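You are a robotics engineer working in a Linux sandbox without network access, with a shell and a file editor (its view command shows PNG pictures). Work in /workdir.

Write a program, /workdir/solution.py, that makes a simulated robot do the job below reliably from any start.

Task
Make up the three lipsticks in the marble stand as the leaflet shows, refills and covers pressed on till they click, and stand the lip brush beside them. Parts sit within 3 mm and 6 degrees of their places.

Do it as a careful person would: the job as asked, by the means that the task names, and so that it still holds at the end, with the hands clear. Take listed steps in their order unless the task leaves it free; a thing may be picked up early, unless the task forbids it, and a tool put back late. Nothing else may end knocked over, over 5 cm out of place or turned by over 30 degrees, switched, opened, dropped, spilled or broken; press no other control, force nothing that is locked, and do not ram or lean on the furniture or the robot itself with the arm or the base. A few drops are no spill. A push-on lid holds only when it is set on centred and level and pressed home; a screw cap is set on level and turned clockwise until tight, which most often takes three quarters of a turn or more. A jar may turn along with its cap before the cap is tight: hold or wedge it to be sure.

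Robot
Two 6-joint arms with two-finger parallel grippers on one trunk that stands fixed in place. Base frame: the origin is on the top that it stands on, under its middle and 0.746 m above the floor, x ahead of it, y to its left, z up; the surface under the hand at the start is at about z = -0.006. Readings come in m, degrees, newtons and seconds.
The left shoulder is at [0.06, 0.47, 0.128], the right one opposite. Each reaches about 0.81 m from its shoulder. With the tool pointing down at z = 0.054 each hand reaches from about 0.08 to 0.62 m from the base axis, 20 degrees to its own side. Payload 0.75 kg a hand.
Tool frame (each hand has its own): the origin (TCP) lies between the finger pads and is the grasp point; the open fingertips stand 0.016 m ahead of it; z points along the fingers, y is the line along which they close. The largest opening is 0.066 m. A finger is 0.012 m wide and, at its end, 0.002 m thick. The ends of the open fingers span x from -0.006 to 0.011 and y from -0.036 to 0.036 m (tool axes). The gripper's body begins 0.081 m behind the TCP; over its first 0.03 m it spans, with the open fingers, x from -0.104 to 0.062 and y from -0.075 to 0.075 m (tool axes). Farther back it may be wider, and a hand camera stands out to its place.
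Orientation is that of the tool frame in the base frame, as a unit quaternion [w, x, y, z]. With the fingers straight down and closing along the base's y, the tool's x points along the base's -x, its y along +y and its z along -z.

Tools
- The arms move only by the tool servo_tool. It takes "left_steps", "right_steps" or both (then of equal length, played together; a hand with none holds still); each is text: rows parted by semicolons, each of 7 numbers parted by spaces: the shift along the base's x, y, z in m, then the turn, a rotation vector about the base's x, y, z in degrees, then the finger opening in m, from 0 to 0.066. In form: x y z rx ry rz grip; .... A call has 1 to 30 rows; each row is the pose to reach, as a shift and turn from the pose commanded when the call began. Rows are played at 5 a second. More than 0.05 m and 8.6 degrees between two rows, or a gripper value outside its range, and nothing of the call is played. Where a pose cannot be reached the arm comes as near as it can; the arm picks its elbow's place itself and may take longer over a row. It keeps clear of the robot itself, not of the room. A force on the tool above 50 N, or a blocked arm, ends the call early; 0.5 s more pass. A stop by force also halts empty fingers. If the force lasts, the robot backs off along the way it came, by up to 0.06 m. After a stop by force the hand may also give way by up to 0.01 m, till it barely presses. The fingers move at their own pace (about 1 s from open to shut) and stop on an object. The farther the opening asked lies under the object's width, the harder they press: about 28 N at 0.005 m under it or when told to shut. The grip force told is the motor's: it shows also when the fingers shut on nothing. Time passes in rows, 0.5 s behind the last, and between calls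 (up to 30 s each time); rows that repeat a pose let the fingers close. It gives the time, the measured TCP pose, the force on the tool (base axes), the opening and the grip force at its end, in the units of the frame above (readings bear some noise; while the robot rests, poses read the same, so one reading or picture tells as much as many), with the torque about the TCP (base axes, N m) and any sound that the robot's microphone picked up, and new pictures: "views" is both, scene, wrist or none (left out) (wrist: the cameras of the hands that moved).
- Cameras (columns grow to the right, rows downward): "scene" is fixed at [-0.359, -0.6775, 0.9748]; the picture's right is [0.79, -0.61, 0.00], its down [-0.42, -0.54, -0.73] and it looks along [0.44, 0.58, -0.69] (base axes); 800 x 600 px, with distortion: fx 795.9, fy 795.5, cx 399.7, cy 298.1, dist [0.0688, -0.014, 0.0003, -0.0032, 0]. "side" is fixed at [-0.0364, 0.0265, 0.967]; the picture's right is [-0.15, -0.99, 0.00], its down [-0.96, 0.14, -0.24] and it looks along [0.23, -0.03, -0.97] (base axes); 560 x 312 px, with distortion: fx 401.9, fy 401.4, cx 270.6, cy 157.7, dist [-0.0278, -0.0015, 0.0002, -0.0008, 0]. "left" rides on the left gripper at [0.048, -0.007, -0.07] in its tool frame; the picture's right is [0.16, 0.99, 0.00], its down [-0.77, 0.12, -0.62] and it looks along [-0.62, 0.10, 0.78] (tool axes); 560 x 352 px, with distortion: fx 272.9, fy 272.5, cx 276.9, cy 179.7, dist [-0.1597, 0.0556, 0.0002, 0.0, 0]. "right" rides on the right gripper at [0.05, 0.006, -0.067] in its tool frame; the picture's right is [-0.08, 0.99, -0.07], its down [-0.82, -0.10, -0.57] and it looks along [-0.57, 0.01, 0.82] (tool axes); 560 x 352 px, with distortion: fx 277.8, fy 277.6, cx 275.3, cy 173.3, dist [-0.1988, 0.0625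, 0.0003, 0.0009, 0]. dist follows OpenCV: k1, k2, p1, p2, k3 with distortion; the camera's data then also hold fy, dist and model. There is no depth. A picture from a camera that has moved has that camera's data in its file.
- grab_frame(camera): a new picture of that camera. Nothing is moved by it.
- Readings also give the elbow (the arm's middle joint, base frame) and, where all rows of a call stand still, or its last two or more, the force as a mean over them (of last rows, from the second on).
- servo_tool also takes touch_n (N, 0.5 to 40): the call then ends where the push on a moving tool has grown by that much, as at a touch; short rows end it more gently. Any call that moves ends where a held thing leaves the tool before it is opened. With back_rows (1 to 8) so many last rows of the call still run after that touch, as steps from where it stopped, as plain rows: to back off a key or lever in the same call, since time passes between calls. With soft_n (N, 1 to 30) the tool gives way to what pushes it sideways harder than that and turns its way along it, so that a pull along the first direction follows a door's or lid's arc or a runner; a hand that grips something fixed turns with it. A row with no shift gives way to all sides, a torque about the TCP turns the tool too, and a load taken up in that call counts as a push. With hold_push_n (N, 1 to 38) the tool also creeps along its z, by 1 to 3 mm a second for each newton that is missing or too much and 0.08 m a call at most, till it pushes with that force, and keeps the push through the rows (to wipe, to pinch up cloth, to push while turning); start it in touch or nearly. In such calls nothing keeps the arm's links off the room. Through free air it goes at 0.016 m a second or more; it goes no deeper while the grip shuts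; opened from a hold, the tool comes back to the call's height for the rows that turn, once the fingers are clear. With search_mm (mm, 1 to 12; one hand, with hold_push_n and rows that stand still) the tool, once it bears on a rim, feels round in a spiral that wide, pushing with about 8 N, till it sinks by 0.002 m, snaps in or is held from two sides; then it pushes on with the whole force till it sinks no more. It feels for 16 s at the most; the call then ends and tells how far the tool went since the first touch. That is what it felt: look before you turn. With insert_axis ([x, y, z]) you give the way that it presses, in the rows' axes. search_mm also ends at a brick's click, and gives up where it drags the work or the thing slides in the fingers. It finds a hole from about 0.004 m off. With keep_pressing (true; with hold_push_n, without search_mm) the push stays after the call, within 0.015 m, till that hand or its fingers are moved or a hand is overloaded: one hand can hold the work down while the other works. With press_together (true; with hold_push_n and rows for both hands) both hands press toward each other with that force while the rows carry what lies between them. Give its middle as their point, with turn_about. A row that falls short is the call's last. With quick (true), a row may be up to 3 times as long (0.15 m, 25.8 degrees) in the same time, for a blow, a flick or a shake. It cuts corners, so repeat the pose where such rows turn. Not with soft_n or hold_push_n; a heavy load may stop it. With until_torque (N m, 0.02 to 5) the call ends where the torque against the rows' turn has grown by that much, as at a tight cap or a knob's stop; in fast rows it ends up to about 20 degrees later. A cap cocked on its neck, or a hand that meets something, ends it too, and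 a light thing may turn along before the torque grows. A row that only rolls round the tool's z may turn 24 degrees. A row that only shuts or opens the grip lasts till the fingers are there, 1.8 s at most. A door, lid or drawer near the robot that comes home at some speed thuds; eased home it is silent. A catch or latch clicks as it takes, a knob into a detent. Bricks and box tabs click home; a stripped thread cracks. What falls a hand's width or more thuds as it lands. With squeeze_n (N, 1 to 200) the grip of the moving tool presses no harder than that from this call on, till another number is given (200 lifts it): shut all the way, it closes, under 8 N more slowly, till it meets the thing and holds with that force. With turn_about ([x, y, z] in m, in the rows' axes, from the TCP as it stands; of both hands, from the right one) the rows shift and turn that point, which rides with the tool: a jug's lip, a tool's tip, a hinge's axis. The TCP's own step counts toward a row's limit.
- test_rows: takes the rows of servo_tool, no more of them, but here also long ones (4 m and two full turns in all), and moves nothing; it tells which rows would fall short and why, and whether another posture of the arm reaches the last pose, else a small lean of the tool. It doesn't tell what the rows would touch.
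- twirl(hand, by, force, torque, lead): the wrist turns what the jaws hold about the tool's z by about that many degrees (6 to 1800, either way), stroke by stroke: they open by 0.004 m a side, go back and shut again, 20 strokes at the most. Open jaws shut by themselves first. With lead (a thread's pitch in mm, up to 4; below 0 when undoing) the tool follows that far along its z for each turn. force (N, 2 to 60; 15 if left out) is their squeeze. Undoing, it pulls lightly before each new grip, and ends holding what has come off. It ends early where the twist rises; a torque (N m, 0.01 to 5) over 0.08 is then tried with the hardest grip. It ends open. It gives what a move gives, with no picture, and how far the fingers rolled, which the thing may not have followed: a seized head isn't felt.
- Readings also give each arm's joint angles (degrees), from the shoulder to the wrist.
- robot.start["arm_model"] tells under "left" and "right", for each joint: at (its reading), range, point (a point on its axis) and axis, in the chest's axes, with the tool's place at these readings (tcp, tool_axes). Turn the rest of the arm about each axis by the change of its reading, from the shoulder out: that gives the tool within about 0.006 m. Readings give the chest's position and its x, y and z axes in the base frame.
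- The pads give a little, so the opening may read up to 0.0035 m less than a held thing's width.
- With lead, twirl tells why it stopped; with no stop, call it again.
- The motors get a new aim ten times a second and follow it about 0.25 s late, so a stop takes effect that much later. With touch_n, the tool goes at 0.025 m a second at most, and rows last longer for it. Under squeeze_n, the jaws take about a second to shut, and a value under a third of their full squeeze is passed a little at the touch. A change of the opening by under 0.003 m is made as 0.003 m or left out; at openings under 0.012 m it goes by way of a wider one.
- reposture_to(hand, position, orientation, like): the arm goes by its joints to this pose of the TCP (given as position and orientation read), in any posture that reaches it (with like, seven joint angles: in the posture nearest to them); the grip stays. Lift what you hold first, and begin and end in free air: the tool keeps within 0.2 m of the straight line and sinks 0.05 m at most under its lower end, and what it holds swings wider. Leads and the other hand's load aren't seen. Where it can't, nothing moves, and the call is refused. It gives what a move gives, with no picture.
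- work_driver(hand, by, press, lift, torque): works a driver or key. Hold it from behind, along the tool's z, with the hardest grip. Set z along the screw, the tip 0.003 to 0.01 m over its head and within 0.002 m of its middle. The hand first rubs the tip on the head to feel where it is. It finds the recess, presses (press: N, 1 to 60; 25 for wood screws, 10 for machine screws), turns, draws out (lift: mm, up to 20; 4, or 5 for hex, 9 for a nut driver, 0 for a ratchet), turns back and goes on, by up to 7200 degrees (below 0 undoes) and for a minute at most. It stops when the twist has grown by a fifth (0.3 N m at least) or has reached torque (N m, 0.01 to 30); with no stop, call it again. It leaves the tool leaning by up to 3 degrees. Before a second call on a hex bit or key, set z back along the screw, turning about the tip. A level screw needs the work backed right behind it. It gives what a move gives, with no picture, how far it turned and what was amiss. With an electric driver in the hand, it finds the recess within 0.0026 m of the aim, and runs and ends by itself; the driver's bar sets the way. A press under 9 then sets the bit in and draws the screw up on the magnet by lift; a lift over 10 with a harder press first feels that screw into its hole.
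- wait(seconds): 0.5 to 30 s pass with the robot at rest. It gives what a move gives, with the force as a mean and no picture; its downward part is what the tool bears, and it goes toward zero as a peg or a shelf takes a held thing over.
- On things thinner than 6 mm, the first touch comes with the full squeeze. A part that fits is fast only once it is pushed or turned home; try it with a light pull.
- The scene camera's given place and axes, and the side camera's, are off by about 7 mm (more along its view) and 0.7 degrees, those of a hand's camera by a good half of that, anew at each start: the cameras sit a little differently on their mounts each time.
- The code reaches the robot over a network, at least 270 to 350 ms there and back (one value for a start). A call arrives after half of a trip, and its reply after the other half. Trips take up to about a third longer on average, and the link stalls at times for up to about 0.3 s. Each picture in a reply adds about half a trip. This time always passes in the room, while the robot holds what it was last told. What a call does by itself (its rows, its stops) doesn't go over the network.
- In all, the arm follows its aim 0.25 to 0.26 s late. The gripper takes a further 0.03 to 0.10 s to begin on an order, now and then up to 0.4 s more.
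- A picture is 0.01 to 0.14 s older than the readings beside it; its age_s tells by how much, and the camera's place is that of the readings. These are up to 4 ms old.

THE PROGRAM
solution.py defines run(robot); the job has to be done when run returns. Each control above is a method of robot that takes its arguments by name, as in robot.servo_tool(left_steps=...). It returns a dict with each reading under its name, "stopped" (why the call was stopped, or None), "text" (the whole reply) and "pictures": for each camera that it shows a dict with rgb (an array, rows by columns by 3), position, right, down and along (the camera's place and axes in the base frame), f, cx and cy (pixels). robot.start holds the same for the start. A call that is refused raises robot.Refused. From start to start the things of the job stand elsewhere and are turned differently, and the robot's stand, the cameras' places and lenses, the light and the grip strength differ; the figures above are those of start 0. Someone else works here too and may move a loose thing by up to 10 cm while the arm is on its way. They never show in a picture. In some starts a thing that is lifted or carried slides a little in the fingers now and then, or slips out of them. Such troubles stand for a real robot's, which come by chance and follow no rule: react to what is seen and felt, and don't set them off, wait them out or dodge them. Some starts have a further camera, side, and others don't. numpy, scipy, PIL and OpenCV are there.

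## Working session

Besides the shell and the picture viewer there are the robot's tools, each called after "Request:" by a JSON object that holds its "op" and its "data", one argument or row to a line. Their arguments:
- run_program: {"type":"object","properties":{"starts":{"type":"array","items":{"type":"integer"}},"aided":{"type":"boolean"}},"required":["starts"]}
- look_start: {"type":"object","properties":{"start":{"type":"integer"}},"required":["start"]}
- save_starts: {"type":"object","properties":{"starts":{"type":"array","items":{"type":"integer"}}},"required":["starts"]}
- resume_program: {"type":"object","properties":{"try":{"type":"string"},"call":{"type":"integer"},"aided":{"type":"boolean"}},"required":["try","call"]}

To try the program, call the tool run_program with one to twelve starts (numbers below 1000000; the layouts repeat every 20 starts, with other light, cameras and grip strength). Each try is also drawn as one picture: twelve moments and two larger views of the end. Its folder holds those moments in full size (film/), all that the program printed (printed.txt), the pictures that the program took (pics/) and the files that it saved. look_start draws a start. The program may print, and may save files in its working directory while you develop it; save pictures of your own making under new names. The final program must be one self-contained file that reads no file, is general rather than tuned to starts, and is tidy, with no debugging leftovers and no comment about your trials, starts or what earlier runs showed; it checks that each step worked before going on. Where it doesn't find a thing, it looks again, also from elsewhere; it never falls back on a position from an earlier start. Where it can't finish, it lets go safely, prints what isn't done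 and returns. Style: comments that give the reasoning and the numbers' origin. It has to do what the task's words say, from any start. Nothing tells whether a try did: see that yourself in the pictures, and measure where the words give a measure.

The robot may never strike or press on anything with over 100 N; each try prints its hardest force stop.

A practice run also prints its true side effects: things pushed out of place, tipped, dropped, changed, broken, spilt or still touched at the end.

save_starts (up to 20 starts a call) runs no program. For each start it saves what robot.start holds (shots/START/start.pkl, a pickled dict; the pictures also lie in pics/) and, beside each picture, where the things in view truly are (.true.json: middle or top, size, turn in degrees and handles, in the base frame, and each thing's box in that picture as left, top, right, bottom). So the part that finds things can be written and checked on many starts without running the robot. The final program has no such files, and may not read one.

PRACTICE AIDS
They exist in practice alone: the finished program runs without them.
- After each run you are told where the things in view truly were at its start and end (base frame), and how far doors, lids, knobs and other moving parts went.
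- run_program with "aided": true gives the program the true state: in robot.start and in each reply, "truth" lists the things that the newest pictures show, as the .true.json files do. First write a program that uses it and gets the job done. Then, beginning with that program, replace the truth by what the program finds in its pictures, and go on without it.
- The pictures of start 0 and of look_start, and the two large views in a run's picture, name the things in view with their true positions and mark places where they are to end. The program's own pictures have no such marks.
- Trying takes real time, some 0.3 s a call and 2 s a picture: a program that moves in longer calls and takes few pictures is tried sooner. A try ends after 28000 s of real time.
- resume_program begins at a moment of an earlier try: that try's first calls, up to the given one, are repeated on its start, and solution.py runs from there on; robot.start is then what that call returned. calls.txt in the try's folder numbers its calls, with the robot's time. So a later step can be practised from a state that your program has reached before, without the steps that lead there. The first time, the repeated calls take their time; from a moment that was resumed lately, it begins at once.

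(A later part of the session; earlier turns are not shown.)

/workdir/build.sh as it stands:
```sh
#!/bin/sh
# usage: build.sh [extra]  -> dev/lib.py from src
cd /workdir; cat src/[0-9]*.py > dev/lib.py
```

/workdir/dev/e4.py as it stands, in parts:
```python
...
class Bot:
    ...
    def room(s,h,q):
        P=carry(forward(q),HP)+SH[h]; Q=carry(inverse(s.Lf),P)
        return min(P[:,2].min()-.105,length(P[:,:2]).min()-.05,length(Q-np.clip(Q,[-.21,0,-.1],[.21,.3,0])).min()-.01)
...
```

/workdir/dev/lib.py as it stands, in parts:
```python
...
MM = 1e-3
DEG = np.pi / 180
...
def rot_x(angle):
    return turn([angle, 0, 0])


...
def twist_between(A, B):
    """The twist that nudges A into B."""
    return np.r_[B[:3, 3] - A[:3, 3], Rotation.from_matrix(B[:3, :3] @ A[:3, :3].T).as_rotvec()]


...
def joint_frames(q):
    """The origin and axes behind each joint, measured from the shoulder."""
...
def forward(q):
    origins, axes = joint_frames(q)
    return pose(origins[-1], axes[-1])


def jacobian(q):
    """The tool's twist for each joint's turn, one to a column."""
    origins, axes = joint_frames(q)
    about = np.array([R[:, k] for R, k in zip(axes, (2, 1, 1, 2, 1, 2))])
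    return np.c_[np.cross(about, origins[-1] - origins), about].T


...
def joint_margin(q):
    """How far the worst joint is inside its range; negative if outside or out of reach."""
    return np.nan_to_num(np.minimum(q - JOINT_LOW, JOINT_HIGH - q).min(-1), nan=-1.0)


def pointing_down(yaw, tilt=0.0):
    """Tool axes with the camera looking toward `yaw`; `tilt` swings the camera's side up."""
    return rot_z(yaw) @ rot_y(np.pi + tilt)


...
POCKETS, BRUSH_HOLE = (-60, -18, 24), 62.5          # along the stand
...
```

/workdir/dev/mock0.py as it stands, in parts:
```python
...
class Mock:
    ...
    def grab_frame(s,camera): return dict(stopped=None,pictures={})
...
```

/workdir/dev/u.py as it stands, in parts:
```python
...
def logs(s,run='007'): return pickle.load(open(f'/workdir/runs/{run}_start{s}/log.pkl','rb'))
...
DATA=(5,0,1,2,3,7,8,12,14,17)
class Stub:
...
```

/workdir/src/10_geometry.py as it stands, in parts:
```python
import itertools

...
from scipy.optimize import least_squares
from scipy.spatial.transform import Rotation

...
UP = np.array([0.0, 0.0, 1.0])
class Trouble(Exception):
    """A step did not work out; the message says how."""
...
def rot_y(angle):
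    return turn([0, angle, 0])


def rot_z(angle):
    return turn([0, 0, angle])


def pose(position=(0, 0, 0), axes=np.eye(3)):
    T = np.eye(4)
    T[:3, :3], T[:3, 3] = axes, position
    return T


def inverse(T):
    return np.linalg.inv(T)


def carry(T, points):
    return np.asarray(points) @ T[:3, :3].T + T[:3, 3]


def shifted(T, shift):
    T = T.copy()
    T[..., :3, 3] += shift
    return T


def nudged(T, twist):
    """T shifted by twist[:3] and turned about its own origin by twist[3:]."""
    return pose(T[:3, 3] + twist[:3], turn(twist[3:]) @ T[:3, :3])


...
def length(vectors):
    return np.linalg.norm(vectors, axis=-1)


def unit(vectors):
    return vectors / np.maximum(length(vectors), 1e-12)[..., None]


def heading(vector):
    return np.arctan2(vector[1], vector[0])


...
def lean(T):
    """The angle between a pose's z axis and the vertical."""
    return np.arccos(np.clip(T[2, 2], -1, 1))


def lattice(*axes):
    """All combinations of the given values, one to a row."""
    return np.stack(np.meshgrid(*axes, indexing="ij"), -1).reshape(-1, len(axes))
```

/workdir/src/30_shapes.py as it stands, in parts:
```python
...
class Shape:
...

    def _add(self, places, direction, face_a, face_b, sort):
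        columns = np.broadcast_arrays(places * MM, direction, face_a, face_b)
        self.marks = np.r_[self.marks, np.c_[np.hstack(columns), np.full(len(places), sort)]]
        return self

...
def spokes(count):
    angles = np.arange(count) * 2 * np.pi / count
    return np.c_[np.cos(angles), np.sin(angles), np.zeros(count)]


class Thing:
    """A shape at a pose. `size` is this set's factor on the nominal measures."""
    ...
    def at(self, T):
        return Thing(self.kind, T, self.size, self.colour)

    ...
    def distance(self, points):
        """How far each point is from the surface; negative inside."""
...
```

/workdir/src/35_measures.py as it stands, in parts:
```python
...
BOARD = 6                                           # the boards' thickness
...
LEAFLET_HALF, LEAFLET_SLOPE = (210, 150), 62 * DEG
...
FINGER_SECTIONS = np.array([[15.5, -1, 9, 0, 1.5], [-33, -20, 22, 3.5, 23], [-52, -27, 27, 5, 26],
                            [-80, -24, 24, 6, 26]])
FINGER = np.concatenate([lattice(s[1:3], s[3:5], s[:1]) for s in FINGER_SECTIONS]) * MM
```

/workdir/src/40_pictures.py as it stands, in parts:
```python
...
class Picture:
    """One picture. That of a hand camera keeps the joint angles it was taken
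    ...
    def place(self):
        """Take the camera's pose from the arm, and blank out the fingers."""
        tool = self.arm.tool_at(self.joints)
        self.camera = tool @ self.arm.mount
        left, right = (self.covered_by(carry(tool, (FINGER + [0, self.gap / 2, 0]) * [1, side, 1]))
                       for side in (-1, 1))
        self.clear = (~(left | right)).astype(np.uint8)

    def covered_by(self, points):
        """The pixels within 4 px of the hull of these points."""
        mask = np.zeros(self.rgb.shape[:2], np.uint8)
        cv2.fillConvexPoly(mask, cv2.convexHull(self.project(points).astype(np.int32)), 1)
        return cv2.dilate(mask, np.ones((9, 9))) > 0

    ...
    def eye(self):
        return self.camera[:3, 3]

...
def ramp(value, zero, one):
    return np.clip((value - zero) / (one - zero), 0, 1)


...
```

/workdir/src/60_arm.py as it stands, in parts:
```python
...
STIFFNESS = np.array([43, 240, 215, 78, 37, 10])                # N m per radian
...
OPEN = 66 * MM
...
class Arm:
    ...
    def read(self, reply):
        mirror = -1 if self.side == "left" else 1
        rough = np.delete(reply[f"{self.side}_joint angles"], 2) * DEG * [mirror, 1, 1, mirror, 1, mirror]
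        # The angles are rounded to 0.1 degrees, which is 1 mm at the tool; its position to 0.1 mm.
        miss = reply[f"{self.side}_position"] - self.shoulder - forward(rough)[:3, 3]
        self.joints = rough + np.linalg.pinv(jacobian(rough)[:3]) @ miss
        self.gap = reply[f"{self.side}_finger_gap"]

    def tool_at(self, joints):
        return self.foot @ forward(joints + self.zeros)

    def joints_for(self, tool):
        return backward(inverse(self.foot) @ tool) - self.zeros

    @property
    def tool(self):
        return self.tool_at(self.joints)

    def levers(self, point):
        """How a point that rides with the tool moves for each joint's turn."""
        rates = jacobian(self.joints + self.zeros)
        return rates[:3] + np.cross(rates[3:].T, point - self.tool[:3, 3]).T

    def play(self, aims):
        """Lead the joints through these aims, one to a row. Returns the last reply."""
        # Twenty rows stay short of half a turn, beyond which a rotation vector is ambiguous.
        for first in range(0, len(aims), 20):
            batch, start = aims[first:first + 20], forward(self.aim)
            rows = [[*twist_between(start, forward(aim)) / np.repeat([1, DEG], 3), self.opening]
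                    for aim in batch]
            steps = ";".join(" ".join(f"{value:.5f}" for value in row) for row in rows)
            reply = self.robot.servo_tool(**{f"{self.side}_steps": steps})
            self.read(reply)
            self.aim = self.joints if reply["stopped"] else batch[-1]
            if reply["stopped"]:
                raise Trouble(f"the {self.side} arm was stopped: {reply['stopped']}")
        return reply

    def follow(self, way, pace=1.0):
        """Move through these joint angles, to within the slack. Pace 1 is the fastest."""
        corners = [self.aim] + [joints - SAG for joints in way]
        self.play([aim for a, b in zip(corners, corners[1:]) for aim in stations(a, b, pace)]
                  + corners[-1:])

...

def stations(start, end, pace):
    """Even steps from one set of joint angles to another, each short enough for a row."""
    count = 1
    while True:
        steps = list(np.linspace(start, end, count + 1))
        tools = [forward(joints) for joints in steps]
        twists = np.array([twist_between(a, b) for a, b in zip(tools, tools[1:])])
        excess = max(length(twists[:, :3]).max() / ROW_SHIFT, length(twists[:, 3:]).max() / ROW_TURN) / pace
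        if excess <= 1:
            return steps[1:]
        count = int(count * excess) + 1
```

```bash
cd /workdir/dev && export OMP_NUM_THREADS=1 && cat > t26.py <<'E'
from u import *
from lib import *
for s,H in ((5,'left'),(5,'right'),(2,'right')):
  L=logs(s,'008'); ref=None
  for h,tag,q0,aim,q,t in L:
    if h==H and tag in('tiny',): 
        if ref is None: ref=q0; ra=aim-.04*DEG; print((q0/DEG).round())
        f=lambda a,b:' '.join('%5.2f'%v for v in twist_between(forward(a),forward(b))/np.repeat([MM,DEG],3))
        print(f(ra,aim),'|',f(ref,q),'|',' '.join('%5.2f'%v for v in (q-ref)/DEG))
E
python t26.py
```

```text
[-49.   6. 109. -51.  61.  97.]
 0.07  0.39 -0.57  0.08  0.03 -0.03 |  0.10  0.10 -0.00 -0.03 -0.06 -0.06 |  0.02 -0.01  0.01  0.01  0.00  0.10
 0.15  0.77 -1.15  0.16  0.05 -0.07 |  1.50  0.80 -0.40 -0.10 -0.21 -0.06 |  0.23  0.03  0.03  0.02  0.00  0.40
 0.22  1.16 -1.72  0.24  0.08 -0.10 |  1.30  1.70 -3.00  0.53  0.06 -0.09 |  0.22  0.31  0.00  0.41  0.19  0.00
 0.29  1.55 -2.29  0.32  0.11 -0.13 |  1.30  1.70 -3.00  0.55 -0.03 -0.15 |  0.20  0.31 -0.02  0.49  0.19  0.00
 0.36  1.94 -2.86  0.40  0.14 -0.17 |  1.30  1.70 -3.00  0.55 -0.03 -0.15 |  0.20  0.31 -0.02  0.49  0.19  0.00
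 0.43  2.33 -3.43  0.48  0.17 -0.20 |  1.30  1.70 -3.00  0.55 -0.03 -0.15 |  0.20  0.31 -0.02  0.49  0.19  0.00
 0.50  2.72 -4.00  0.56  0.19 -0.23 |  1.30  1.70 -3.00  0.55 -0.03 -0.15 |  0.20  0.31 -0.02  0.49  0.19  0.00
 0.56  3.11 -4.57  0.64  0.22 -0.27 |  2.20  2.20 -3.20  0.51 -0.14 -0.16 |  0.34  0.31 -0.00  0.51  0.19  0.20
 0.63  3.50 -5.14  0.72  0.25 -0.30 |  3.20  2.50 -3.20  0.42 -0.24 -0.15 |  0.48  0.33 -0.01  0.49  0.18  0.40
 0.70  3.89 -5.70  0.79  0.28 -0.33 |  3.10  2.80 -5.30  0.69  0.03 -0.20 |  0.51  0.62  0.00  0.50  0.29  0.40
 0.76  4.29 -6.27  0.87  0.31 -0.37 |  2.90  3.40 -6.10  0.71  0.07 -0.27 |  0.56  0.63  0.16  0.44  0.30  0.60
 0.82  4.68 -6.83  0.95  0.34 -0.40 |  2.90  3.40 -6.10  0.71  0.07 -0.27 |  0.56  0.63  0.16  0.44  0.30  0.60
 0.89  5.07 -7.40  1.03  0.37 -0.44 |  2.30  4.50 -6.60  1.16  0.23 -0.27 |  0.53  0.60  0.16  0.83  0.53  0.10
 0.95  5.47 -7.96  1.11  0.40 -0.47 |  2.30  4.50 -6.60  1.16  0.23 -0.27 |  0.53  0.60  0.16  0.83  0.53  0.10
 1.01  5.87 -8.52  1.19  0.43 -0.50 |  2.30  4.50 -6.60  1.16  0.23 -0.27 |  0.53  0.60  0.16  0.83  0.53  0.10
 1.07  6.26 -9.08  1.27  0.46 -0.54 |  2.10  4.90 -7.70  1.21  0.21 -0.35 |  0.54  0.65  0.30  0.81  0.47  0.30
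 1.13  6.66 -9.64  1.35  0.49 -0.57 |  2.00  4.90 -7.70  1.21  0.22 -0.36 |  0.54  0.65  0.31  0.81  0.47  0.30
 1.19  7.06 -10.20  1.42  0.52 -0.60 |  2.80  5.30 -8.70  1.24  0.24 -0.39 |  0.67  0.80  0.31  0.80  0.51  0.50
 1.25  7.46 -10.76  1.50  0.55 -0.64 |  3.60  6.10 -9.30  1.17  0.06 -0.52 |  0.83  0.80  0.41  0.81  0.50  0.90
 1.30  7.85 -11.31  1.58  0.58 -0.67 |  3.50  6.80 -11.30  1.68  0.30 -0.44 |  0.82  1.01  0.40  1.11  0.59  0.50
 1.36  8.25 -11.87  1.66  0.61 -0.71 |  4.50  7.10 -11.20  1.52  0.18 -0.46 |  0.97  1.02  0.41  1.03  0.59  0.80
 1.41  8.65 -12.43  1.74  0.64 -0.74 |  4.10  7.30 -11.60  1.51  0.26 -0.48 |  0.98  1.02  0.52  0.93  0.59  0.90
 1.47  9.06 -12.98  1.82  0.67 -0.77 |  3.60  8.20 -12.50  1.79  0.33 -0.47 |  0.96  0.99  0.65  1.13  0.62  0.70
 1.52  9.46 -13.53  1.89  0.70 -0.81 |  3.50  8.20 -12.50  1.81  0.38 -0.51 |  0.96  1.02  0.62  1.12  0.69  0.70
 1.57  9.86 -14.08  1.97  0.73 -0.84 |  3.80  8.30 -12.50  1.70  0.37 -0.55 |  1.03  1.04  0.64  1.03  0.70  0.90
[ 52.   2. 114.  52.  46.  96.]
-0.55 -0.00 -0.48 -0.06  0.13  0.02 | -0.40 -0.30 -0.50 -0.05  0.06 -0.01 |  0.02 -0.02  0.11  0.03 -0.03  0.00
-1.10 -0.00 -0.96 -0.12  0.26  0.04 | -0.70 -0.80 -2.00 -0.19  0.23 -0.10 |  0.01  0.06  0.29  0.10 -0.09  0.00
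-1.65 -0.00 -1.45 -0.18  0.39  0.07 | -1.20 -0.80 -2.30 -0.22  0.40 -0.06 |  0.02  0.10  0.31  0.20  0.01  0.00
-2.20 -0.01 -1.93 -0.24  0.52  0.09 | -1.10 -0.40 -3.00 -0.21  0.41  0.02 |  0.02  0.26  0.27  0.31  0.01 -0.20
-2.74 -0.01 -2.41 -0.30  0.65  0.11 | -1.30 -0.60 -3.40 -0.25  0.45  0.01 |  0.02  0.26  0.34  0.32 -0.01 -0.20
-3.29 -0.02 -2.88 -0.36  0.78  0.13 | -1.80 -0.80 -3.80 -0.35  0.62  0.03 |  0.04  0.29  0.36  0.32  0.10 -0.10
-3.84 -0.02 -3.36 -0.43  0.91  0.15 | -1.90 -0.70 -3.70 -0.31  0.70 -0.01 |  0.03  0.29  0.38  0.41  0.10 -0.10
-4.39 -0.03 -3.84 -0.49  1.04  0.18 | -2.00 -0.50 -4.00 -0.30  0.82 -0.05 |  0.04  0.35  0.37  0.52  0.11 -0.10
-4.94 -0.04 -4.32 -0.55  1.17  0.20 | -3.60 -0.40 -5.50 -0.69  1.08  0.01 |  0.26  0.49  0.37  0.22  0.20  0.40
-5.49 -0.05 -4.79 -0.61  1.30  0.22 | -3.80 -0.20 -5.70 -0.68  1.20 -0.01 |  0.27  0.54  0.37  0.32  0.22  0.40
-6.04 -0.06 -5.27 -0.67  1.43  0.24 | -4.10 -0.30 -5.90 -0.69  1.31 -0.03 |  0.27  0.55  0.42  0.41  0.25  0.40
-6.59 -0.07 -5.74 -0.73  1.56  0.26 | -5.80 -0.60 -7.90 -0.88  1.50  0.00 |  0.44  0.61  0.71  0.51  0.11  0.40
-7.15 -0.08 -6.21 -0.79  1.69  0.28 | -6.10 -0.70 -8.10 -0.93  1.60  0.08 |  0.43  0.64  0.70  0.51  0.23  0.40
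-7.70 -0.09 -6.68 -0.86  1.82  0.30 | -7.50  0.00 -8.10 -0.90  1.67  0.22 |  0.63  0.66  0.70  0.60  0.22  0.40
-8.25 -0.11 -7.15 -0.92  1.95  0.33 | -7.80 -0.10 -9.00 -0.96  1.83  0.16 |  0.64  0.74  0.79  0.71  0.19  0.40
-8.80 -0.12 -7.63 -0.98  2.08  0.35 | -8.60  0.20 -9.90 -1.04  2.00  0.22 |  0.72  0.86  0.81  0.80  0.22  0.40
-9.35 -0.14 -8.09 -1.04  2.21  0.37 | -9.20 -0.50 -10.80 -1.16  2.10  0.23 |  0.73  0.84  0.99  0.81  0.23  0.40
-9.90 -0.16 -8.56 -1.10  2.34  0.39 | -9.60 -0.60 -11.10 -1.17  2.22  0.19 |  0.74  0.84  1.08  0.92  0.22  0.40
-10.45 -0.17 -9.03 -1.17  2.47  0.41 | -9.90 -0.80 -11.30 -1.19  2.38  0.19 |  0.71  0.86  1.11  1.00  0.32  0.40
-11.01 -0.19 -9.50 -1.23  2.60  0.43 | -9.90 -0.80 -11.30 -1.19  2.38  0.19 |  0.71  0.86  1.11  1.00  0.32  0.40
-11.56 -0.21 -9.96 -1.29  2.73  0.45 | -11.50 -0.50 -11.80 -1.26  2.43  0.38 |  0.91  0.87  1.19  1.01  0.31  0.40
-12.11 -0.23 -10.43 -1.36  2.86  0.47 | -11.90 -0.60 -11.90 -1.29  2.50  0.46 |  0.92  0.88  1.19  1.01  0.41  0.40
-12.66 -0.26 -10.89 -1.42  2.99  0.49 | -12.70 -0.30 -12.80 -1.44  2.73  0.44 |  1.03  1.01  1.18  1.01  0.43  0.60
-13.22 -0.28 -11.36 -1.48  3.12  0.51 | -13.20 -0.40 -14.20 -1.62  2.90  0.52 |  1.05  1.18  1.20  1.01  0.52  0.60
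-13.77 -0.30 -11.82 -1.54  3.24  0.53 | -13.20 -0.30 -14.30 -1.60  3.01  0.47 |  1.04  1.22  1.20  1.11  0.54  0.60
[ 52.   2. 115.  52.  46.  96.]
-0.55 -0.00 -0.48 -0.06  0.13  0.02 |  0.00  0.00  0.00  0.00  0.00  0.00 |  0.00  0.00  0.00  0.00  0.00  0.00
-1.10 -0.00 -0.96 -0.12  0.26  0.04 | -0.30  0.10 -1.10 -0.04 -0.00  0.20 |  0.01  0.15  0.03  0.10  0.03 -0.30
-1.65 -0.00 -1.44 -0.18  0.39  0.07 | -0.20  0.20 -2.20 -0.29  0.56 -0.30 |  0.01  0.32  0.01  0.10  0.04  0.40
-2.19 -0.01 -1.92 -0.24  0.52  0.09 | -0.50  0.30 -2.20 -0.29  0.58 -0.26 |  0.04  0.32  0.01  0.11  0.05  0.40
-2.74 -0.01 -2.40 -0.30  0.65  0.11 | -1.20  0.50 -2.50 -0.31  0.60 -0.19 |  0.14  0.33  0.05  0.12  0.01  0.40
-3.29 -0.02 -2.87 -0.36  0.78  0.13 | -1.90  0.60 -2.80 -0.24  0.80 -0.23 |  0.17  0.34  0.17  0.40  0.00  0.30
-3.84 -0.02 -3.35 -0.43  0.91  0.15 | -1.90  0.60 -2.80 -0.24  0.80 -0.23 |  0.17  0.34  0.17  0.40  0.00  0.30
-4.39 -0.03 -3.82 -0.49  1.04  0.17 | -3.90  0.50 -4.00 -0.38  0.85 -0.07 |  0.40  0.31  0.40  0.40 -0.10  0.30
-4.94 -0.04 -4.30 -0.55  1.17  0.20 | -4.00  0.80 -3.70 -0.28  1.01 -0.15 |  0.39  0.33  0.39  0.60 -0.08  0.30
-5.49 -0.05 -4.77 -0.61  1.30  0.22 | -4.80  0.70 -4.00 -0.36  1.16  0.00 |  0.42  0.37  0.39  0.61  0.11  0.30
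-6.04 -0.06 -5.25 -0.67  1.43  0.24 | -4.90  0.70 -4.10 -0.35  1.26 -0.04 |  0.41  0.38  0.42  0.70  0.12  0.30
-6.59 -0.07 -5.72 -0.73  1.56  0.26 | -4.90  0.70 -4.20 -0.36  1.26 -0.04 |  0.41  0.39  0.42  0.70  0.11  0.30
-7.14 -0.08 -6.19 -0.79  1.69  0.28 | -5.10  0.80 -4.40 -0.38  1.30 -0.01 |  0.43  0.43  0.41  0.71  0.14  0.30
-7.69 -0.10 -6.66 -0.86  1.82  0.30 | -7.10  0.70 -5.60 -0.48  1.58  0.07 |  0.60  0.45  0.64  0.89  0.14  0.30
-8.24 -0.11 -7.13 -0.92  1.95  0.32 | -7.10  0.70 -6.10 -0.53  1.61  0.07 |  0.61  0.51  0.65  0.89  0.12  0.30
-8.79 -0.13 -7.60 -0.98  2.08  0.35 | -7.40  0.90 -6.70 -0.54  1.89 -0.01 |  0.60  0.63  0.67  1.11  0.18  0.30
-9.35 -0.14 -8.06 -1.04  2.21  0.37 | -8.00  0.40 -7.80 -0.68  1.99  0.02 |  0.62  0.66  0.81  1.10  0.19  0.30
-9.90 -0.16 -8.53 -1.10  2.34  0.39 | -9.50  0.50 -8.00 -0.78  2.17 -0.04 |  0.81  0.59  0.93  1.09  0.12  0.60
-10.45 -0.18 -9.00 -1.17  2.47  0.41 | -11.20  0.60 -8.80 -1.13  2.32 -0.01 |  1.08  0.61  0.93  0.71  0.13  1.20
-11.00 -0.20 -9.46 -1.23  2.60  0.43 | -11.30  0.60 -8.80 -1.13  2.29  0.01 |  1.10  0.59  0.94  0.69  0.12  1.20
-11.55 -0.22 -9.93 -1.29  2.73  0.45 | -11.70  0.90 -9.60 -1.22  2.56  0.07 |  1.10  0.79  0.87  0.81  0.29  1.20
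-12.10 -0.24 -10.39 -1.35  2.86  0.47 | -12.00  1.30 -9.90 -1.01  2.60  0.21 |  1.08  0.87  0.94  1.22  0.28  0.70
-12.66 -0.26 -10.85 -1.42  2.99  0.49 | -12.60  1.30 -11.70 -1.21  2.92  0.26 |  1.10  1.13  0.95  1.31  0.40  0.70
-13.21 -0.28 -11.32 -1.48  3.12  0.51 | -13.00  1.40 -11.50 -1.16  2.99  0.36 |  1.10  1.13  0.95  1.42  0.50  0.60
-13.76 -0.31 -11.78 -1.54  3.25  0.53 | -13.30  0.60 -12.50 -1.30  3.08  0.35 |  1.07  1.13  1.11  1.39  0.52  0.60
```

```bash
cd /workdir && python - <<'E'
import re
p='src/35_measures.py'; s=open(p).read()
s+='''PINCH = np.array([4, 0, 13]) * MM   # the fingers toe in, so they hold at their very tips


def finger_balls():
    """A finger's surface as balls (x, y, z, radius) that swell toward its root."""
    balls = []
    for z in (15.5, 11, 6, 0, -7, -15, -24, -33, -43, -52, -66, -80):
        x0, x1, y0, y1 = (np.interp(-z, -FINGER_SECTIONS[:, 0], c) for c in FINGER_SECTIONS.T[1:])
        balls.append(lattice(np.linspace(x0, x1, 3 if z > -10 else 5), [y0, y1], [z], [(15.5 - z) / 25]))
    return np.concatenate(balls) * MM


FINGER_BALLS = finger_balls()
# The fingers' rail, the housing that stands out opposite the camera, and the wrist.
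BODY_BALLS = np.r_[lattice([-11, 7], np.linspace(-62, 62, 6), [-95], [24]),
                   lattice([-92, -52], [-10, 10], [-107, -128], [22]),
                   lattice([0], [0], [-130, -165, -200], [45])] * MM
'''
open(p,'w').write(s)
p='src/40_pictures.py'; s=open(p).read()
s=s.replace('''        left, right = (self.covered_by(carry(tool, (FINGER + [0, self.gap / 2, 0]) * [1, side, 1]))
                       for side in (-1, 1))
        self.clear = (~(left | right)).astype(np.uint8)
''','''        self.clear[:] = 1
        for side in (-1, 1):
            self.blank_finger(tool, self.gap, side)

    def blank_finger(self, tool, gap, side):
        self.clear[self.covered_by(carry(tool, (FINGER + [0, gap / 2, 0]) * [1, side, 1]))] = 0
''')
open(p,'w').write(s)
p='src/60_arm.py'; s=open(p).read()
a=s.index('    def levers'); b=s.index('    def play')
s=s[:a]+'''    @property
    def held(self):
        return self.load.at(self.tool @ self.load.pose)

    def balls(self, joints, opening):
        """The hand with its load and the forearm, as balls in the room."""
        finger = FINGER_BALLS + [0, opening / 2, 0, 0]
        camera = [*self.mount[:3, 3] - 15 * MM * UP, 21 * MM]
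        load = np.pad(self.load.skin[::8], ((0, 0), (0, 1))) if self.load else np.zeros((0, 4))
        hand = np.r_[finger, finger * [1, -1, 1, 1], BODY_BALLS, [camera], load]
        elbow, wrist = carry(self.foot, joint_frames(joints + self.zeros)[0][2:4])
        return np.r_[np.c_[carry(self.tool_at(joints), hand[:, :3]), hand[:, 3]],
                     np.c_[np.linspace(elbow, wrist, 8), np.full(8, 45 * MM)]]

    def picture(self):
        return Picture(self.robot.grab_frame(camera=self.side)["pictures"][self.side], self)

'''+s[b:]
s=s.replace('''

def stations(''','''
    def set_fingers(self, opening):
        self.opening = opening
        self.play([self.aim] * 2)

    def line_to(self, tool):
        """Joint angles along the straight way to a pose, as far as the arm reaches."""
        twist = twist_between(self.tool, tool)
        shares = np.linspace(0, 1, int(length(twist[:3]) / (15 * MM)) + 2)[1:]
        way = (self.joints_for(nudged(self.tool, twist * share)) for share in shares)
        return list(itertools.takewhile(lambda joints: joint_margin(joints) > -3 * DEG, way))

    def lead_for(self, force):
        """The joints' lead with which the fingertips bear down with this force (N)."""
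        arm = self.tool[:3, :3] @ PINCH
        torques = jacobian(self.joints + self.zeros).T @ np.r_[UP, np.cross(arm, UP)] * -force
        return torques / STIFFNESS


def stations(''')
s=s.replace("def play(self, aims):","def play(self, aims, **options):").replace('steps})','steps}, **options)')
open(p,'w').write(s)
E
cat > src/65_room.py <<'E'


# ---------------------------------------------------------------------------
# The room: what is known to stand where, and how an arm gets round it
# ---------------------------------------------------------------------------

BERTH = 15 * MM     # kept from everything in fast moves, which stray by about 1 cm
# Drawn in like this, the hand is 0.25 m over the table and clear of the work at any waist angle.
TUCKED = np.array([0, -15, 100, 0, 90, 0]) * DEG
# In this direction (tool axes) the hand's camera looks past the fingertips.
SIGHT = rot_y(-22 * DEG)


class Room:
    def __init__(self, robot):
        self.arms = [Arm(robot, side) for side in ("left", "right")]
        self.chance = np.random.default_rng(0)
        self.table = -6 * MM    # as the robot's description has it, until the stand tells
        # How high things may reach that are not known yet: at first, the leaflet.
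        self.unknown_height = 2 * LEAFLET_HALF[1] * np.sin(LEAFLET_SLOPE) * MM
        self.stand = self.leaflet = self.rack = None
        self.loose = []
        self.seated = []        # with their poses in the stand's frame

    @property
    def built(self):
        return [part.at(self.stand.pose @ part.pose) for part in self.seated]

    @property
    def fixtures(self):
        feet = [Thing("foot", pose([*arm.shoulder[:2], self.table])) for arm in self.arms]
        blocks = filter(None, (self.stand, self.leaflet, self.rack))
        return [Thing("pole", pose(self.table * UP)), *feet, *blocks, *self.built]

    def things(self, but=None):
        return self.fixtures + [part for part in self.loose if part is not but]

    def other(self, arm):
        return self.arms[arm is self.arms[0]]

    def nearest_arms(self, place):
        return sorted(self.arms, key=lambda arm: length(arm.shoulder - place))

    def berth(self, arm, way, also=()):
        """The arm's distance from everything, for each set of joint angles in `way`."""
        balls = np.array([arm.balls(joints, max(arm.gap, arm.opening)) for joints in way])
        other = self.other(arm)
        others = np.concatenate([other.balls(other.joints, other.gap), *also])
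        return np.minimum.reduce([clearance(balls, self.things()), ball_clearance(balls, others),
                                  lowest(balls) - self.table - self.unknown_height])

    def route(self, arm, goal):
        """A way to these joint angles, drawing the arm in at either end as far as needed."""
        def drawn_in(joints, share):
            return joints + (TUCKED - joints) * [0, share, share, share, share, 0]

        for first, last in sorted(itertools.product((0, 0.25, 0.55, 1), repeat=2), key=sum):
            corners = [arm.joints, drawn_in(arm.joints, first), drawn_in(goal, last), goal]
            way = [arm.joints] + [q for a, b in zip(corners, corners[1:]) for q in stations(a, b, 0.6)]
            berths = self.berth(arm, way)
            tips = np.array([forward(joints)[:3, 3] for joints in way])
            # Where an end of the way lies close to something, the way has to draw off from there.
            needed = [berths[end] - 3 * MM + 0.1 * length(tips - tips[end]) for end in (0, -1)]
            if (berths > np.minimum(BERTH, np.minimum(*needed))).all():
                return corners[1:]
        return None

    def travel(self, arm, goal):
        way = self.route(arm, goal)
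        if way is None:
            raise Trouble(f"the {arm.side} arm finds no free way")
        arm.follow(way, 0.6 if arm.load else 1)

    def park(self, arm):
        if abs(arm.joints - TUCKED)[:5].max() > 5 * DEG:
            self.travel(arm, TUCKED)

    def above(self, arm, tool):
        """The pose over this one from which the arm may move fast, or the highest in reach."""
        for _ in range(14):
            higher = shifted(tool, 10 * MM * UP)
            if joint_margin(arm.joints_for(higher)) < 0:
                break
            tool = higher
            if self.berth(arm, [arm.joints_for(tool)])[0] > BERTH + 5 * MM:
                break
        return tool

    def rise(self, arm):
        arm.follow(arm.line_to(self.above(arm, arm.tool)), 0.3)

    def vantages(self, arm, place, distances, slopes):
        """Random joint angles that aim the camera at a place, and its eye for each.
        Distances (m) and slopes above the level (degrees) are ranges."""
        count = 4000
        angles = self.chance.uniform([-180, 90 + slopes[0], -180], [180, 90 + slopes[1], 180], (count, 3))
        sights = Rotation.from_euler("ZYZ", angles, degrees=True).as_matrix()
        eyes = place - sights[..., 2] * self.chance.uniform(*distances, (count, 1))
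        tools = np.tile(np.eye(4), (count, 1, 1))
        tools[:, :3, :3] = sights @ SIGHT.T
        tools[:, :3, 3] = eyes - tools[:, :3, :3] @ arm.mount[:3, 3]
        joints = arm.joints_for(tools)
        reached = joint_margin(joints) > 0
        return joints[reached], eyes[reached]

    def look(self, arm, place, distances, slopes, dislike, also=()):
        """A picture of a place from the free vantage whose eye is least disliked; None if
        there is none. `also` are further balls to keep clear of."""
        arm.opening = OPEN
        joints, eyes = self.vantages(arm, place, distances, slopes)
        costs = dislike(eyes) + 5 * length(eyes - place) + 0.1 * length(joints - arm.joints)
        for batch in np.array_split(joints[np.argsort(costs)], 20):
            for goal in batch[self.berth(arm, batch, also) > BERTH + 3 * MM][:2] if len(batch) else ():
                way = self.route(arm, goal)
                if way:
                    arm.follow(way)
                    return arm.picture()
        return None

    def look_around(self, place, count, distances, slopes):
        """Pictures of a place from directions well apart."""
        pictures = []

        def likeness(eyes):
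            return 6 * sum(np.maximum(unit(eyes - place) @ unit(p.eye - place) - 0.4, 0) ** 2 for p in pictures)

        for arm in self.nearest_arms(place):
            while len(pictures) < count:
                self.park(self.other(arm))
                picture = self.look(arm, place, distances, slopes, likeness)
                if picture is None:
                    break
                pictures.append(picture)
        return pictures


def lowest(balls):
    return (balls[..., 2] - balls[..., 3]).min(-1)


def clearance(balls, things, most=80 * MM):
    """For each set of balls, its distance from the nearest thing."""
    gaps = np.full(balls.shape[:-1], most)
    for thing in things:
        skin = thing.skin
        near = length(balls[..., :3] - thing.place) - balls[..., 3] < thing.shape.radius * thing.size + most
        gaps[near] = np.minimum(gaps[near], thing.distance(balls[near][:, :3]) - balls[near][:, 3])
    return gaps.min(-1)


def ball_clearance(balls, others):
    return np.array([(cdist(b[:, :3], others[:, :3]) - b[:, 3:] - others[:, 3]).min() for b in balls])
E
sed -i '/        skin = thing.skin/d' src/65_room.py
python - <<'E'
p='/workdir/src/30_shapes.py'; s=open(p).read()
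s=s.replace('''    def _add(self''','''    @property
    def radius(self):
        return max(length(abs(middle) + half) for middle, half, _ in self.solids)

    def _add(self''',1)
open(p,'w').write(s)
p='/workdir/src/10_geometry.py'; s=open(p).read()
s=s.replace("from scipy.spatial.transform","from scipy.spatial.distance import cdist\nfrom scipy.spatial.transform")
open(p,'w').write(s)
E
cat > src/75_plan.py <<'E'


# ---------------------------------------------------------------------------
# Choosing a grasp. A lying part needs a quarter turn: the hand leans one way
# when it picks the part up and the other way when it sets it in.
# ---------------------------------------------------------------------------

# Where a part may be held: height along it and its width there (mm), best first.
# A refill is held by its sleeve, or by its stem if only to be moved; never by its wax.
HOLDS = {"case": ((3, 24),), "cover": ((13, 24), (3, 24)), "refill": ((-1, 15), (-18, 11)),
         "brush": ((-10, 11), (6, 12), (26, 10))}
# Turns about its own axis that leave a part the same; for round ones a choice of them.
SPINS = {"case": 4, "cover": 4, "refill": 30, "brush": 30}
RELEASE = 3 * MM    # by this much each finger opens to let go


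@dataclass
class Plan:
    cost: float
    arm: Arm
    grip: np.ndarray    # the tool's pose in the part's frame
    width: float
    opening: float      # on the way down to the part
    goal: np.ndarray    # the part's pose when it is let go


def pose_costs(arm, tools, opening, things, floor, lift, tightest):
    """How awkward each tool pose is; infinite if it can't be entered from `lift` above it."""
    joints = arm.joints_for(tools)
    margins = np.minimum(joint_margin(joints), joint_margin(arm.joints_for(shifted(tools, lift * UP))))
    leans = np.arccos(np.clip(-tools[:, 2, 2], -1, 1))
    costs = np.full(len(tools), np.inf)
    able = (margins > 2 * DEG) & (leans < 76 * DEG)
    if able.any():
        balls = np.array([arm.balls(q, opening) for q in joints[able]])
        gaps = np.min([clearance(balls + [0, 0, up, 0], things, 8 * MM) for up in (0, 12 * MM, 30 * MM)], 0)
        awkward = (((8 * MM - gaps) / (4 * MM)) ** 2 + (leans[able] / (50 * DEG)) ** 2
                   + ramp(margins[able], 15 * DEG, 0) + ramp(lowest(balls) - floor, 4 * MM, 0))
        costs[able] = np.where((gaps > tightest) & (lowest(balls) > floor + 0.5 * MM), awkward, np.inf)
    return costs


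def plan_move(room, part, goals, holds, tightest):
    """The best way to take the part to one of the goal poses with one grasp, or None.
    At the pick, the fingers keep at least `tightest` from other things."""
    things = room.things(but=part)
    floor = max(room.table, min(part.skin[:, 2].min(), room.table + BOARD * MM) - 2 * MM)
    # One of the spins closes the fingers level on a lying round part.
    level = heading(part.pose[2, :2]) if SPINS[part.kind] > 4 else 0
    spins = np.array([pose(axes=rot_z(level + heading(s))) for s in spokes(SPINS[part.kind])])
    plans = []
    for arm, (rank, (height, width)), tilt in itertools.product(
            room.arms, enumerate(holds), np.arange(-180, 180, 10) * DEG):
        width = width * part.size * MM
        grips = spins @ pose(height * part.size * MM * UP, pointing_down(0, tilt)) @ pose(-PINCH)
        ends = (np.array(goals)[:, None] @ grips).reshape(-1, 4, 4)
        if ends[:, 2, 2].min() > 0:
            continue
        # The fingers come down 6 mm from the part or, where it is cramped, 3 mm.
        openings = width + np.array([12, 6]) * MM
        picks = np.array([pose_costs(arm, part.pose @ grips, opening, things, floor, 40 * MM, tightest)
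                          for opening in openings]) + [[0], [1]]
        if picks.min() < np.inf:
            places = pose_costs(arm, ends, width + 2 * RELEASE, things, room.table, 60 * MM, MM)
            opening, pick = np.unravel_index(picks.argmin(), picks.shape)
            plans.append(Plan(picks.min() + places.min() + 0.3 * rank + 3 * length(arm.shoulder - part.place),
                              arm, grips[pick], width, openings[opening],
                              ends[places.argmin()] @ inverse(grips[pick])))
    return min((plan for plan in plans if plan.cost < np.inf), key=lambda plan: plan.cost, default=None)


def resting_goals(room, part):
    """Poses on free spots of the table from which the part is easily picked up."""
    spots = lattice(np.arange(0.12, 0.45, 0.02), np.arange(-0.32, 0.33, 0.02), [room.table + 15 * MM], [0])
    free = clearance(spots[:, None], room.things(but=part))
    spots = spots[:, :3]
    costs = 0.15 * (length(spots - part.place) + length(spots - room.stand.place)) - free
    goals = []
    for _ in range(2):
        spot = spots[costs.argmin()]
        costs[length(spots - spot) < 60 * MM] = np.inf
        # A lying part's upper end is to point to the nearer shoulder, where the hand has room to lean.
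        toward = heading(room.nearest_arms(spot)[0].shoulder - spot)
        stands = SPINS[part.kind] == 4 and lean(part.pose) < 45 * DEG
        for yaw in toward + np.array([0, -40, 40]) * DEG:
            goal = pose(spot, rot_z(yaw) @ rot_y(0 if stands else np.pi / 2))
            goals.append(shifted(goal, (room.table - part.at(goal).skin[:, 2].min()) * UP))
    return goals
E
sed -i 's/^import itertools$/import itertools\nfrom dataclasses import dataclass/' src/10_geometry.py
./build.sh; python - <<'E'
import json
for t in json.load(open('/workdir/shots/3/pics/000_scene.true.json'))['things'][:4]: print(t)
E
```

```text
{'name': 'marble lipstick stand', 'centre': [0.182, -0.014, 0.01], 'size': [0.178, 0.073, 0.031], 'yaw': 91.0, 'tilt': 0, 'foot_top_z': [-0.005, 0.026], 'box': [326, 363, 483, 514]}
{'name': 'lipstick case', 'centre': [0.319, 0.211, 0.021], 'size': [0.025, 0.025, 0.041], 'yaw': 119.0, 'tilt': 0, 'foot_top_z': [0.001, 0.042], 'box': [142, 467, 181, 511]}
{'name': 'lipstick case', 'centre': [0.367, 0.104, 0.007], 'size': [0.025, 0.025, 0.041], 'yaw': 77.0, 'tilt': 90, 'foot_top_z': [-0.005, 0.02], 'box': [198, 392, 238, 432]}
{'name': 'lipstick case', 'centre': [0.367, 0.2, 0.021], 'size': [0.025, 0.025, 0.041], 'yaw': 120.0, 'tilt': 0, 'foot_top_z': [0.001, 0.042], 'box': [130, 452, 162, 477]}
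```

```bash
cd /workdir/dev && export OMP_NUM_THREADS=1 OPENBLAS_NUM_THREADS=1 && cat > t27.py <<'E'
from u import *
from lib import *
for s in DATA[:5]:
    T=load(s)[1]; o=''
    for k,P in pickle.load(open(f'/tmp/ref{s}.pkl','rb')):
        t=min([t for t in T if t['name'].endswith(k)],key=lambda t:length(t['centre']-P[:3,3]))
        if t['tilt']>5: o+=' %s %d/%d'%(k,t['yaw'],heading(P[:3,2])/DEG)
    print(s,o)
E
python t27.py
cat >> u.py <<'E'
def true_room(s):
    import lib
    from lib import Thing,pose,rot_z,rot_y,rot_x,DEG
    d,T=load(s); room=lib.Room(Stub(d)); get=lambda n:[t for t in T if t['name'].endswith(n)]
    st=get('stand')[0]; size=st['size'][0]/.17; room.table=st['foot_top_z'][0]; room.unknown_height=.06
    blk=lambda k,t:Thing(k,pose([*t['centre'][:2],t['foot_top_z'][1]],rot_z(t['yaw']*DEG)),size)
    room.stand=blk('stand',st); room.rack=blk('rack',get('rack')[0]) if get('rack') else None; lf=get('leaflet')[0]
    room.leaflet=Thing('leaflet',pose([*lf['centre'][:2],room.table],rot_z(lf['yaw']*DEG))@pose([0,-.0965,0],rot_x(62*DEG))@pose([0,.1525,0]))
    room.loose=[Thing(k,pose(t['centre'],rot_z(t['yaw']*DEG)@rot_y(t['tilt']*DEG)),size) for k in('case','refill','cover','brush') for t in get(k)]
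    for a in room.arms: a.joints=lib.TUCKED.copy()
    return room
E
cat > t28.py <<'E'
from u import *
from lib import *
import time
from multiprocessing import Pool
SEAT={'case':5,'refill':28.5,'cover':36,'brush':33}
def one(s):
    room=true_room(s); o=f'{s}'; n={}; t0=time.time()
    for p in list(room.loose):
        i=n[p.kind]=n.get(p.kind,-1)+1
        rel=pose(np.array([BRUSH_HOLE if p.kind=='brush' else POCKETS[(1,0,2)[i]],0,SEAT[p.kind]])*MM*p.size); goal=room.stand.pose@rel
        H=HOLDS[p.kind][:1] if p.kind=='refill' else HOLDS[p.kind]
        d=lambda pl,p:'%s%.0f/%.0f c%.1f'%(pl.arm.side[0],180-lean(p.pose@pl.grip)/DEG,np.sign(pl.grip[2,0])*(180-lean(pl.goal@pl.grip)/DEG),pl.cost)
        pl=plan_move(room,p,[goal],H,MM); o+=' |'+p.kind[:2]+' '
        if pl: o+=d(pl,p)
        else:
            pl=plan_move(room,p,resting_goals(room,p),HOLDS[p.kind],-2*MM)
            if not pl: o+='NONE'
            else:
                o+='MOVE '+d(pl,p)+' w%.0f'%(pl.width*1e3); p.pose=pl.goal; pl=plan_move(room,p,[goal],H,MM); o+=' > '+(d(pl,p) if pl else 'NONE')
        room.loose.remove(p); room.seated.append(p.at(shifted(rel,-UP*.005*(p.kind=='case'))))
    return o+' %.0fs'%(time.time()-t0)
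with Pool(2) as p:
    for o in p.imap(one,range(20)): print(o)
E
python t28.py
```

```text
5  cover 2/106 cover 171/-24 cover -114/-140
0  cover 92/51 cover 96/-80 cover 124/144 refill -104/72
1  cover -102/73 refill 70/-111 cover 47/-122 cover -5/-163 refill -104/66 refill 91/-79
2  cover -14/33 refill 84/-96 cover 93/-80 cover 174/166 case -154/-66
3  cover -3/174 cover 175/171 cover -3/-2 case 77/-105 refill 69/-112
0 |ca l0/-0 c1.3 |ca l10/10 c2.1 |ca l0/-0 c1.5 |re MOVE l0/0 c2.3 w11 > l23/-70 c6.4 |re r0/-0 c1.9 |re l0/-0 c1.8 |co MOVE r5/-0 c1.2 w24 > r30/60 c3.0 |co r30/60 c3.8 |co MOVE r0/-0 c1.2 w24 > r50/40 c2.8 |br r0/-0 c1.4 15s
1 |ca l0/-0 c1.6 |ca l0/-0 c1.3 |ca l0/-0 c1.3 |re MOVE l10/10 c4.6 w12 > l23/-70 c6.2 |re MOVE r10/-10 c4.1 w16 > r40/50 c4.9 |re NONE |co r20/70 c4.4 |co r30/-60 c3.3 |co r30/60 c3.2 |br r0/-0 c1.6 13s
2 |ca l20/-0 c2.1 |ca l10/10 c2.6 |ca l0/-0 c1.7 |re l40/50 c5.5 |re r10/-10 c2.8 |re r0/-0 c2.1 |co r20/70 c4.4 |co r52/50 c3.1 |co r30/60 c3.9 |br r0/-0 c1.5 7s
3 |ca l0/-0 c1.4 |ca MOVE l0/-0 c1.5 w25 > l50/40 c5.2 |ca l0/-0 c1.5 |re l0/-0 c2.0 |re r0/-0 c2.0 |re l40/50 c5.5 |co r40/50 c2.9 |co r20/-70 c5.4 |co r60/30 c3.3 |br r0/-0 c1.5 8s
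4 |ca l0/-0 c1.3 |ca l0/-0 c1.6 |ca l0/-0 c1.2 |re l0/-0 c1.9 |re r20/-70 c6.4 |re l20/-70 c5.8 |co r30/60 c3.7 |co r20/-70 c4.4 |co r20/-70 c3.9 |br l0/-0 c1.6 8s
5 |ca l0/-0 c1.7 |ca l0/-0 c1.5 |ca l0/-0 c1.7 |re r0/-0 c2.1 |re r0/-0 c2.0 |re l0/-0 c2.0 |co MOVE r0/-0 c1.3 w23 > r40/50 c3.0 |co r50/40 c3.7 |co r40/50 c3.6 |br r0/-0 c1.5 10s
6 |ca l0/-0 c1.7 |ca l0/-0 c1.5 |ca l0/-0 c1.4 |re MOVE l0/-0 c1.5 w15 > l40/50 c5.4 |re l0/-0 c2.0 |re l0/-0 c1.8 |co l40/50 c3.5 |co MOVE r7/-0 c1.1 w23 > r50/40 c4.4 |co r30/-60 c3.4 |br r10/10 c1.6 14s
7 |ca l0/-0 c1.1 |ca l0/-0 c1.3 |ca l0/-0 c1.1 |re MOVE l23/20 c8.3 w15 > l40/50 c4.7 |re l20/-70 c5.8 |re MOVE l16/-10 c3.3 w11 > l50/40 c4.6 |co MOVE r0/-0 c1.6 w25 > r40/50 c3.3 |co r30/60 c3.4 |co r30/-60 c4.1 |br l0/-0 c1.6 11s
8 |ca l0/-0 c1.6 |ca l0/-0 c1.5 |ca l0/-0 c1.4 |re MOVE r16/16 c2.8 w11 > l23/-70 c6.3 |re r0/-0 c1.9 |re l0/-0 c1.9 |co r14/-70 c3.1 |co r30/60 c3.0 |co MOVE r0/-0 c1.1 w25 > r30/60 c3.1 |br r10/10 c1.4 13s
9 |ca l0/-0 c1.3 |ca l0/-0 c1.6 |ca l0/-0 c1.6 |re r0/-0 c2.0 |re r0/-0 c1.7 |re r0/-0 c1.9 |co r30/60 c3.6 |co r30/60 c4.1 |co r40/-50 c2.6 |br r0/-0 c1.3 9s
10 |ca l0/-0 c1.2 |ca l0/-0 c1.5 |ca l0/-0 c1.7 |re l20/-70 c9.4 |re l0/-0 c1.9 |re MOVE l0/-0 c1.7 w11 > l50/40 c4.8 |co r20/-70 c4.6 |co r30/60 c3.3 |co MOVE r8/-20 c1.7 w24 > r30/-60 c3.9 |br l10/10 c1.9 11s
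11 |ca l0/-0 c1.4 |ca l0/-0 c1.6 |ca l0/-0 c1.6 |re l0/-0 c2.1 |re l20/-70 c7.8 |re l0/-0 c2.0 |co r40/50 c2.7 |co r40/50 c4.2 |co r40/-50 c3.0 |br r0/-0 c1.6 9s
12 |ca l0/-0 c1.2 |ca l0/-0 c1.1 |ca l40/-50 c4.8 |re l0/-0 c1.9 |re l23/-70 c8.6 |re MOVE l10/10 c1.5 w16 > l23/-70 c6.0 |co MOVE r0/-0 c1.0 w26 > r30/60 c2.8 |co r20/-70 c3.8 |co r30/60 c5.6 |br r0/-0 c1.4 12s
13 |ca l0/-0 c1.4 |ca l0/-0 c1.4 |ca l0/-0 c1.5 |re l0/-0 c2.2 |re l10/10 c2.5 |re l0/-0 c2.0 |co MOVE r0/0 c1.5 w25 > r40/50 c3.0 |co r38/60 c3.4 |co r0/-0 c1.4 |br r0/-0 c1.7 9s
14 |ca l0/-0 c1.5 |ca l0/-0 c1.6 |ca l14/-0 c1.4 |re MOVE l20/20 c3.2 w11 > l50/40 c4.9 |re r0/-0 c1.8 |re MOVE l24/-0 c8.6 w11 > l50/40 c5.0 |co r30/60 c3.1 |co MOVE r0/-0 c1.1 w25 > r40/-50 c3.6 |co r40/-50 c2.8 |br r0/-0 c1.4 13s
15 |ca l0/-0 c1.8 |ca l0/-0 c1.9 |ca l0/-0 c1.8 |re l0/-0 c2.1 |re l50/40 c5.6 |re l0/-0 c2.0 |co MOVE r0/0 c1.1 w23 > NONE |co MOVE r1/10 c1.0 w23 > NONE |co MOVE r0/-0 c1.4 w23 > r50/40 c3.1 |br r10/10 c1.7 10s
16 |ca l0/-0 c1.5 |ca l0/-0 c1.3 |ca l0/-0 c1.4 |re l20/-70 c5.8 |re r0/-0 c2.0 |re l0/-0 c2.0 |co r30/60 c3.2 |co r43/-40 c2.5 |co MOVE r8/0 c1.3 w25 > NONE |br r10/-10 c2.0 9s
17 |ca l0/-0 c1.3 |ca l0/-0 c1.5 |ca l0/-0 c1.4 |re MOVE l10/10 c6.8 w16 > l23/-70 c6.5 |re MOVE l12/-0 c3.0 w12 > l50/40 c4.6 |re MOVE r12/-0 c6.5 w12 > l23/-70 c6.1 |co r30/60 c5.2 |co r30/60 c5.2 |co r30/60 c3.7 |br r0/-0 c1.4 15s
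18 |ca l20/-70 c6.0 |ca l0/-0 c1.3 |ca l0/-0 c1.6 |re MOVE l0/0 c1.9 w15 > l23/-70 c7.1 |re r0/-0 c2.0 |re l50/40 c6.1 |co r40/50 c2.8 |co l30/60 c4.0 |co MOVE r7/0 c1.4 w24 > NONE |br r0/-0 c1.6 11s
19 |ca l0/-0 c1.7 |ca l0/-0 c1.7 |ca l0/-0 c1.6 |re l0/-0 c2.0 |re l30/60 c5.6 |re l0/-0 c1.9 |co r30/60 c3.3 |co l37/60 c7.7 |co r30/-60 c3.6 |br r10/10 c1.6 10s
```

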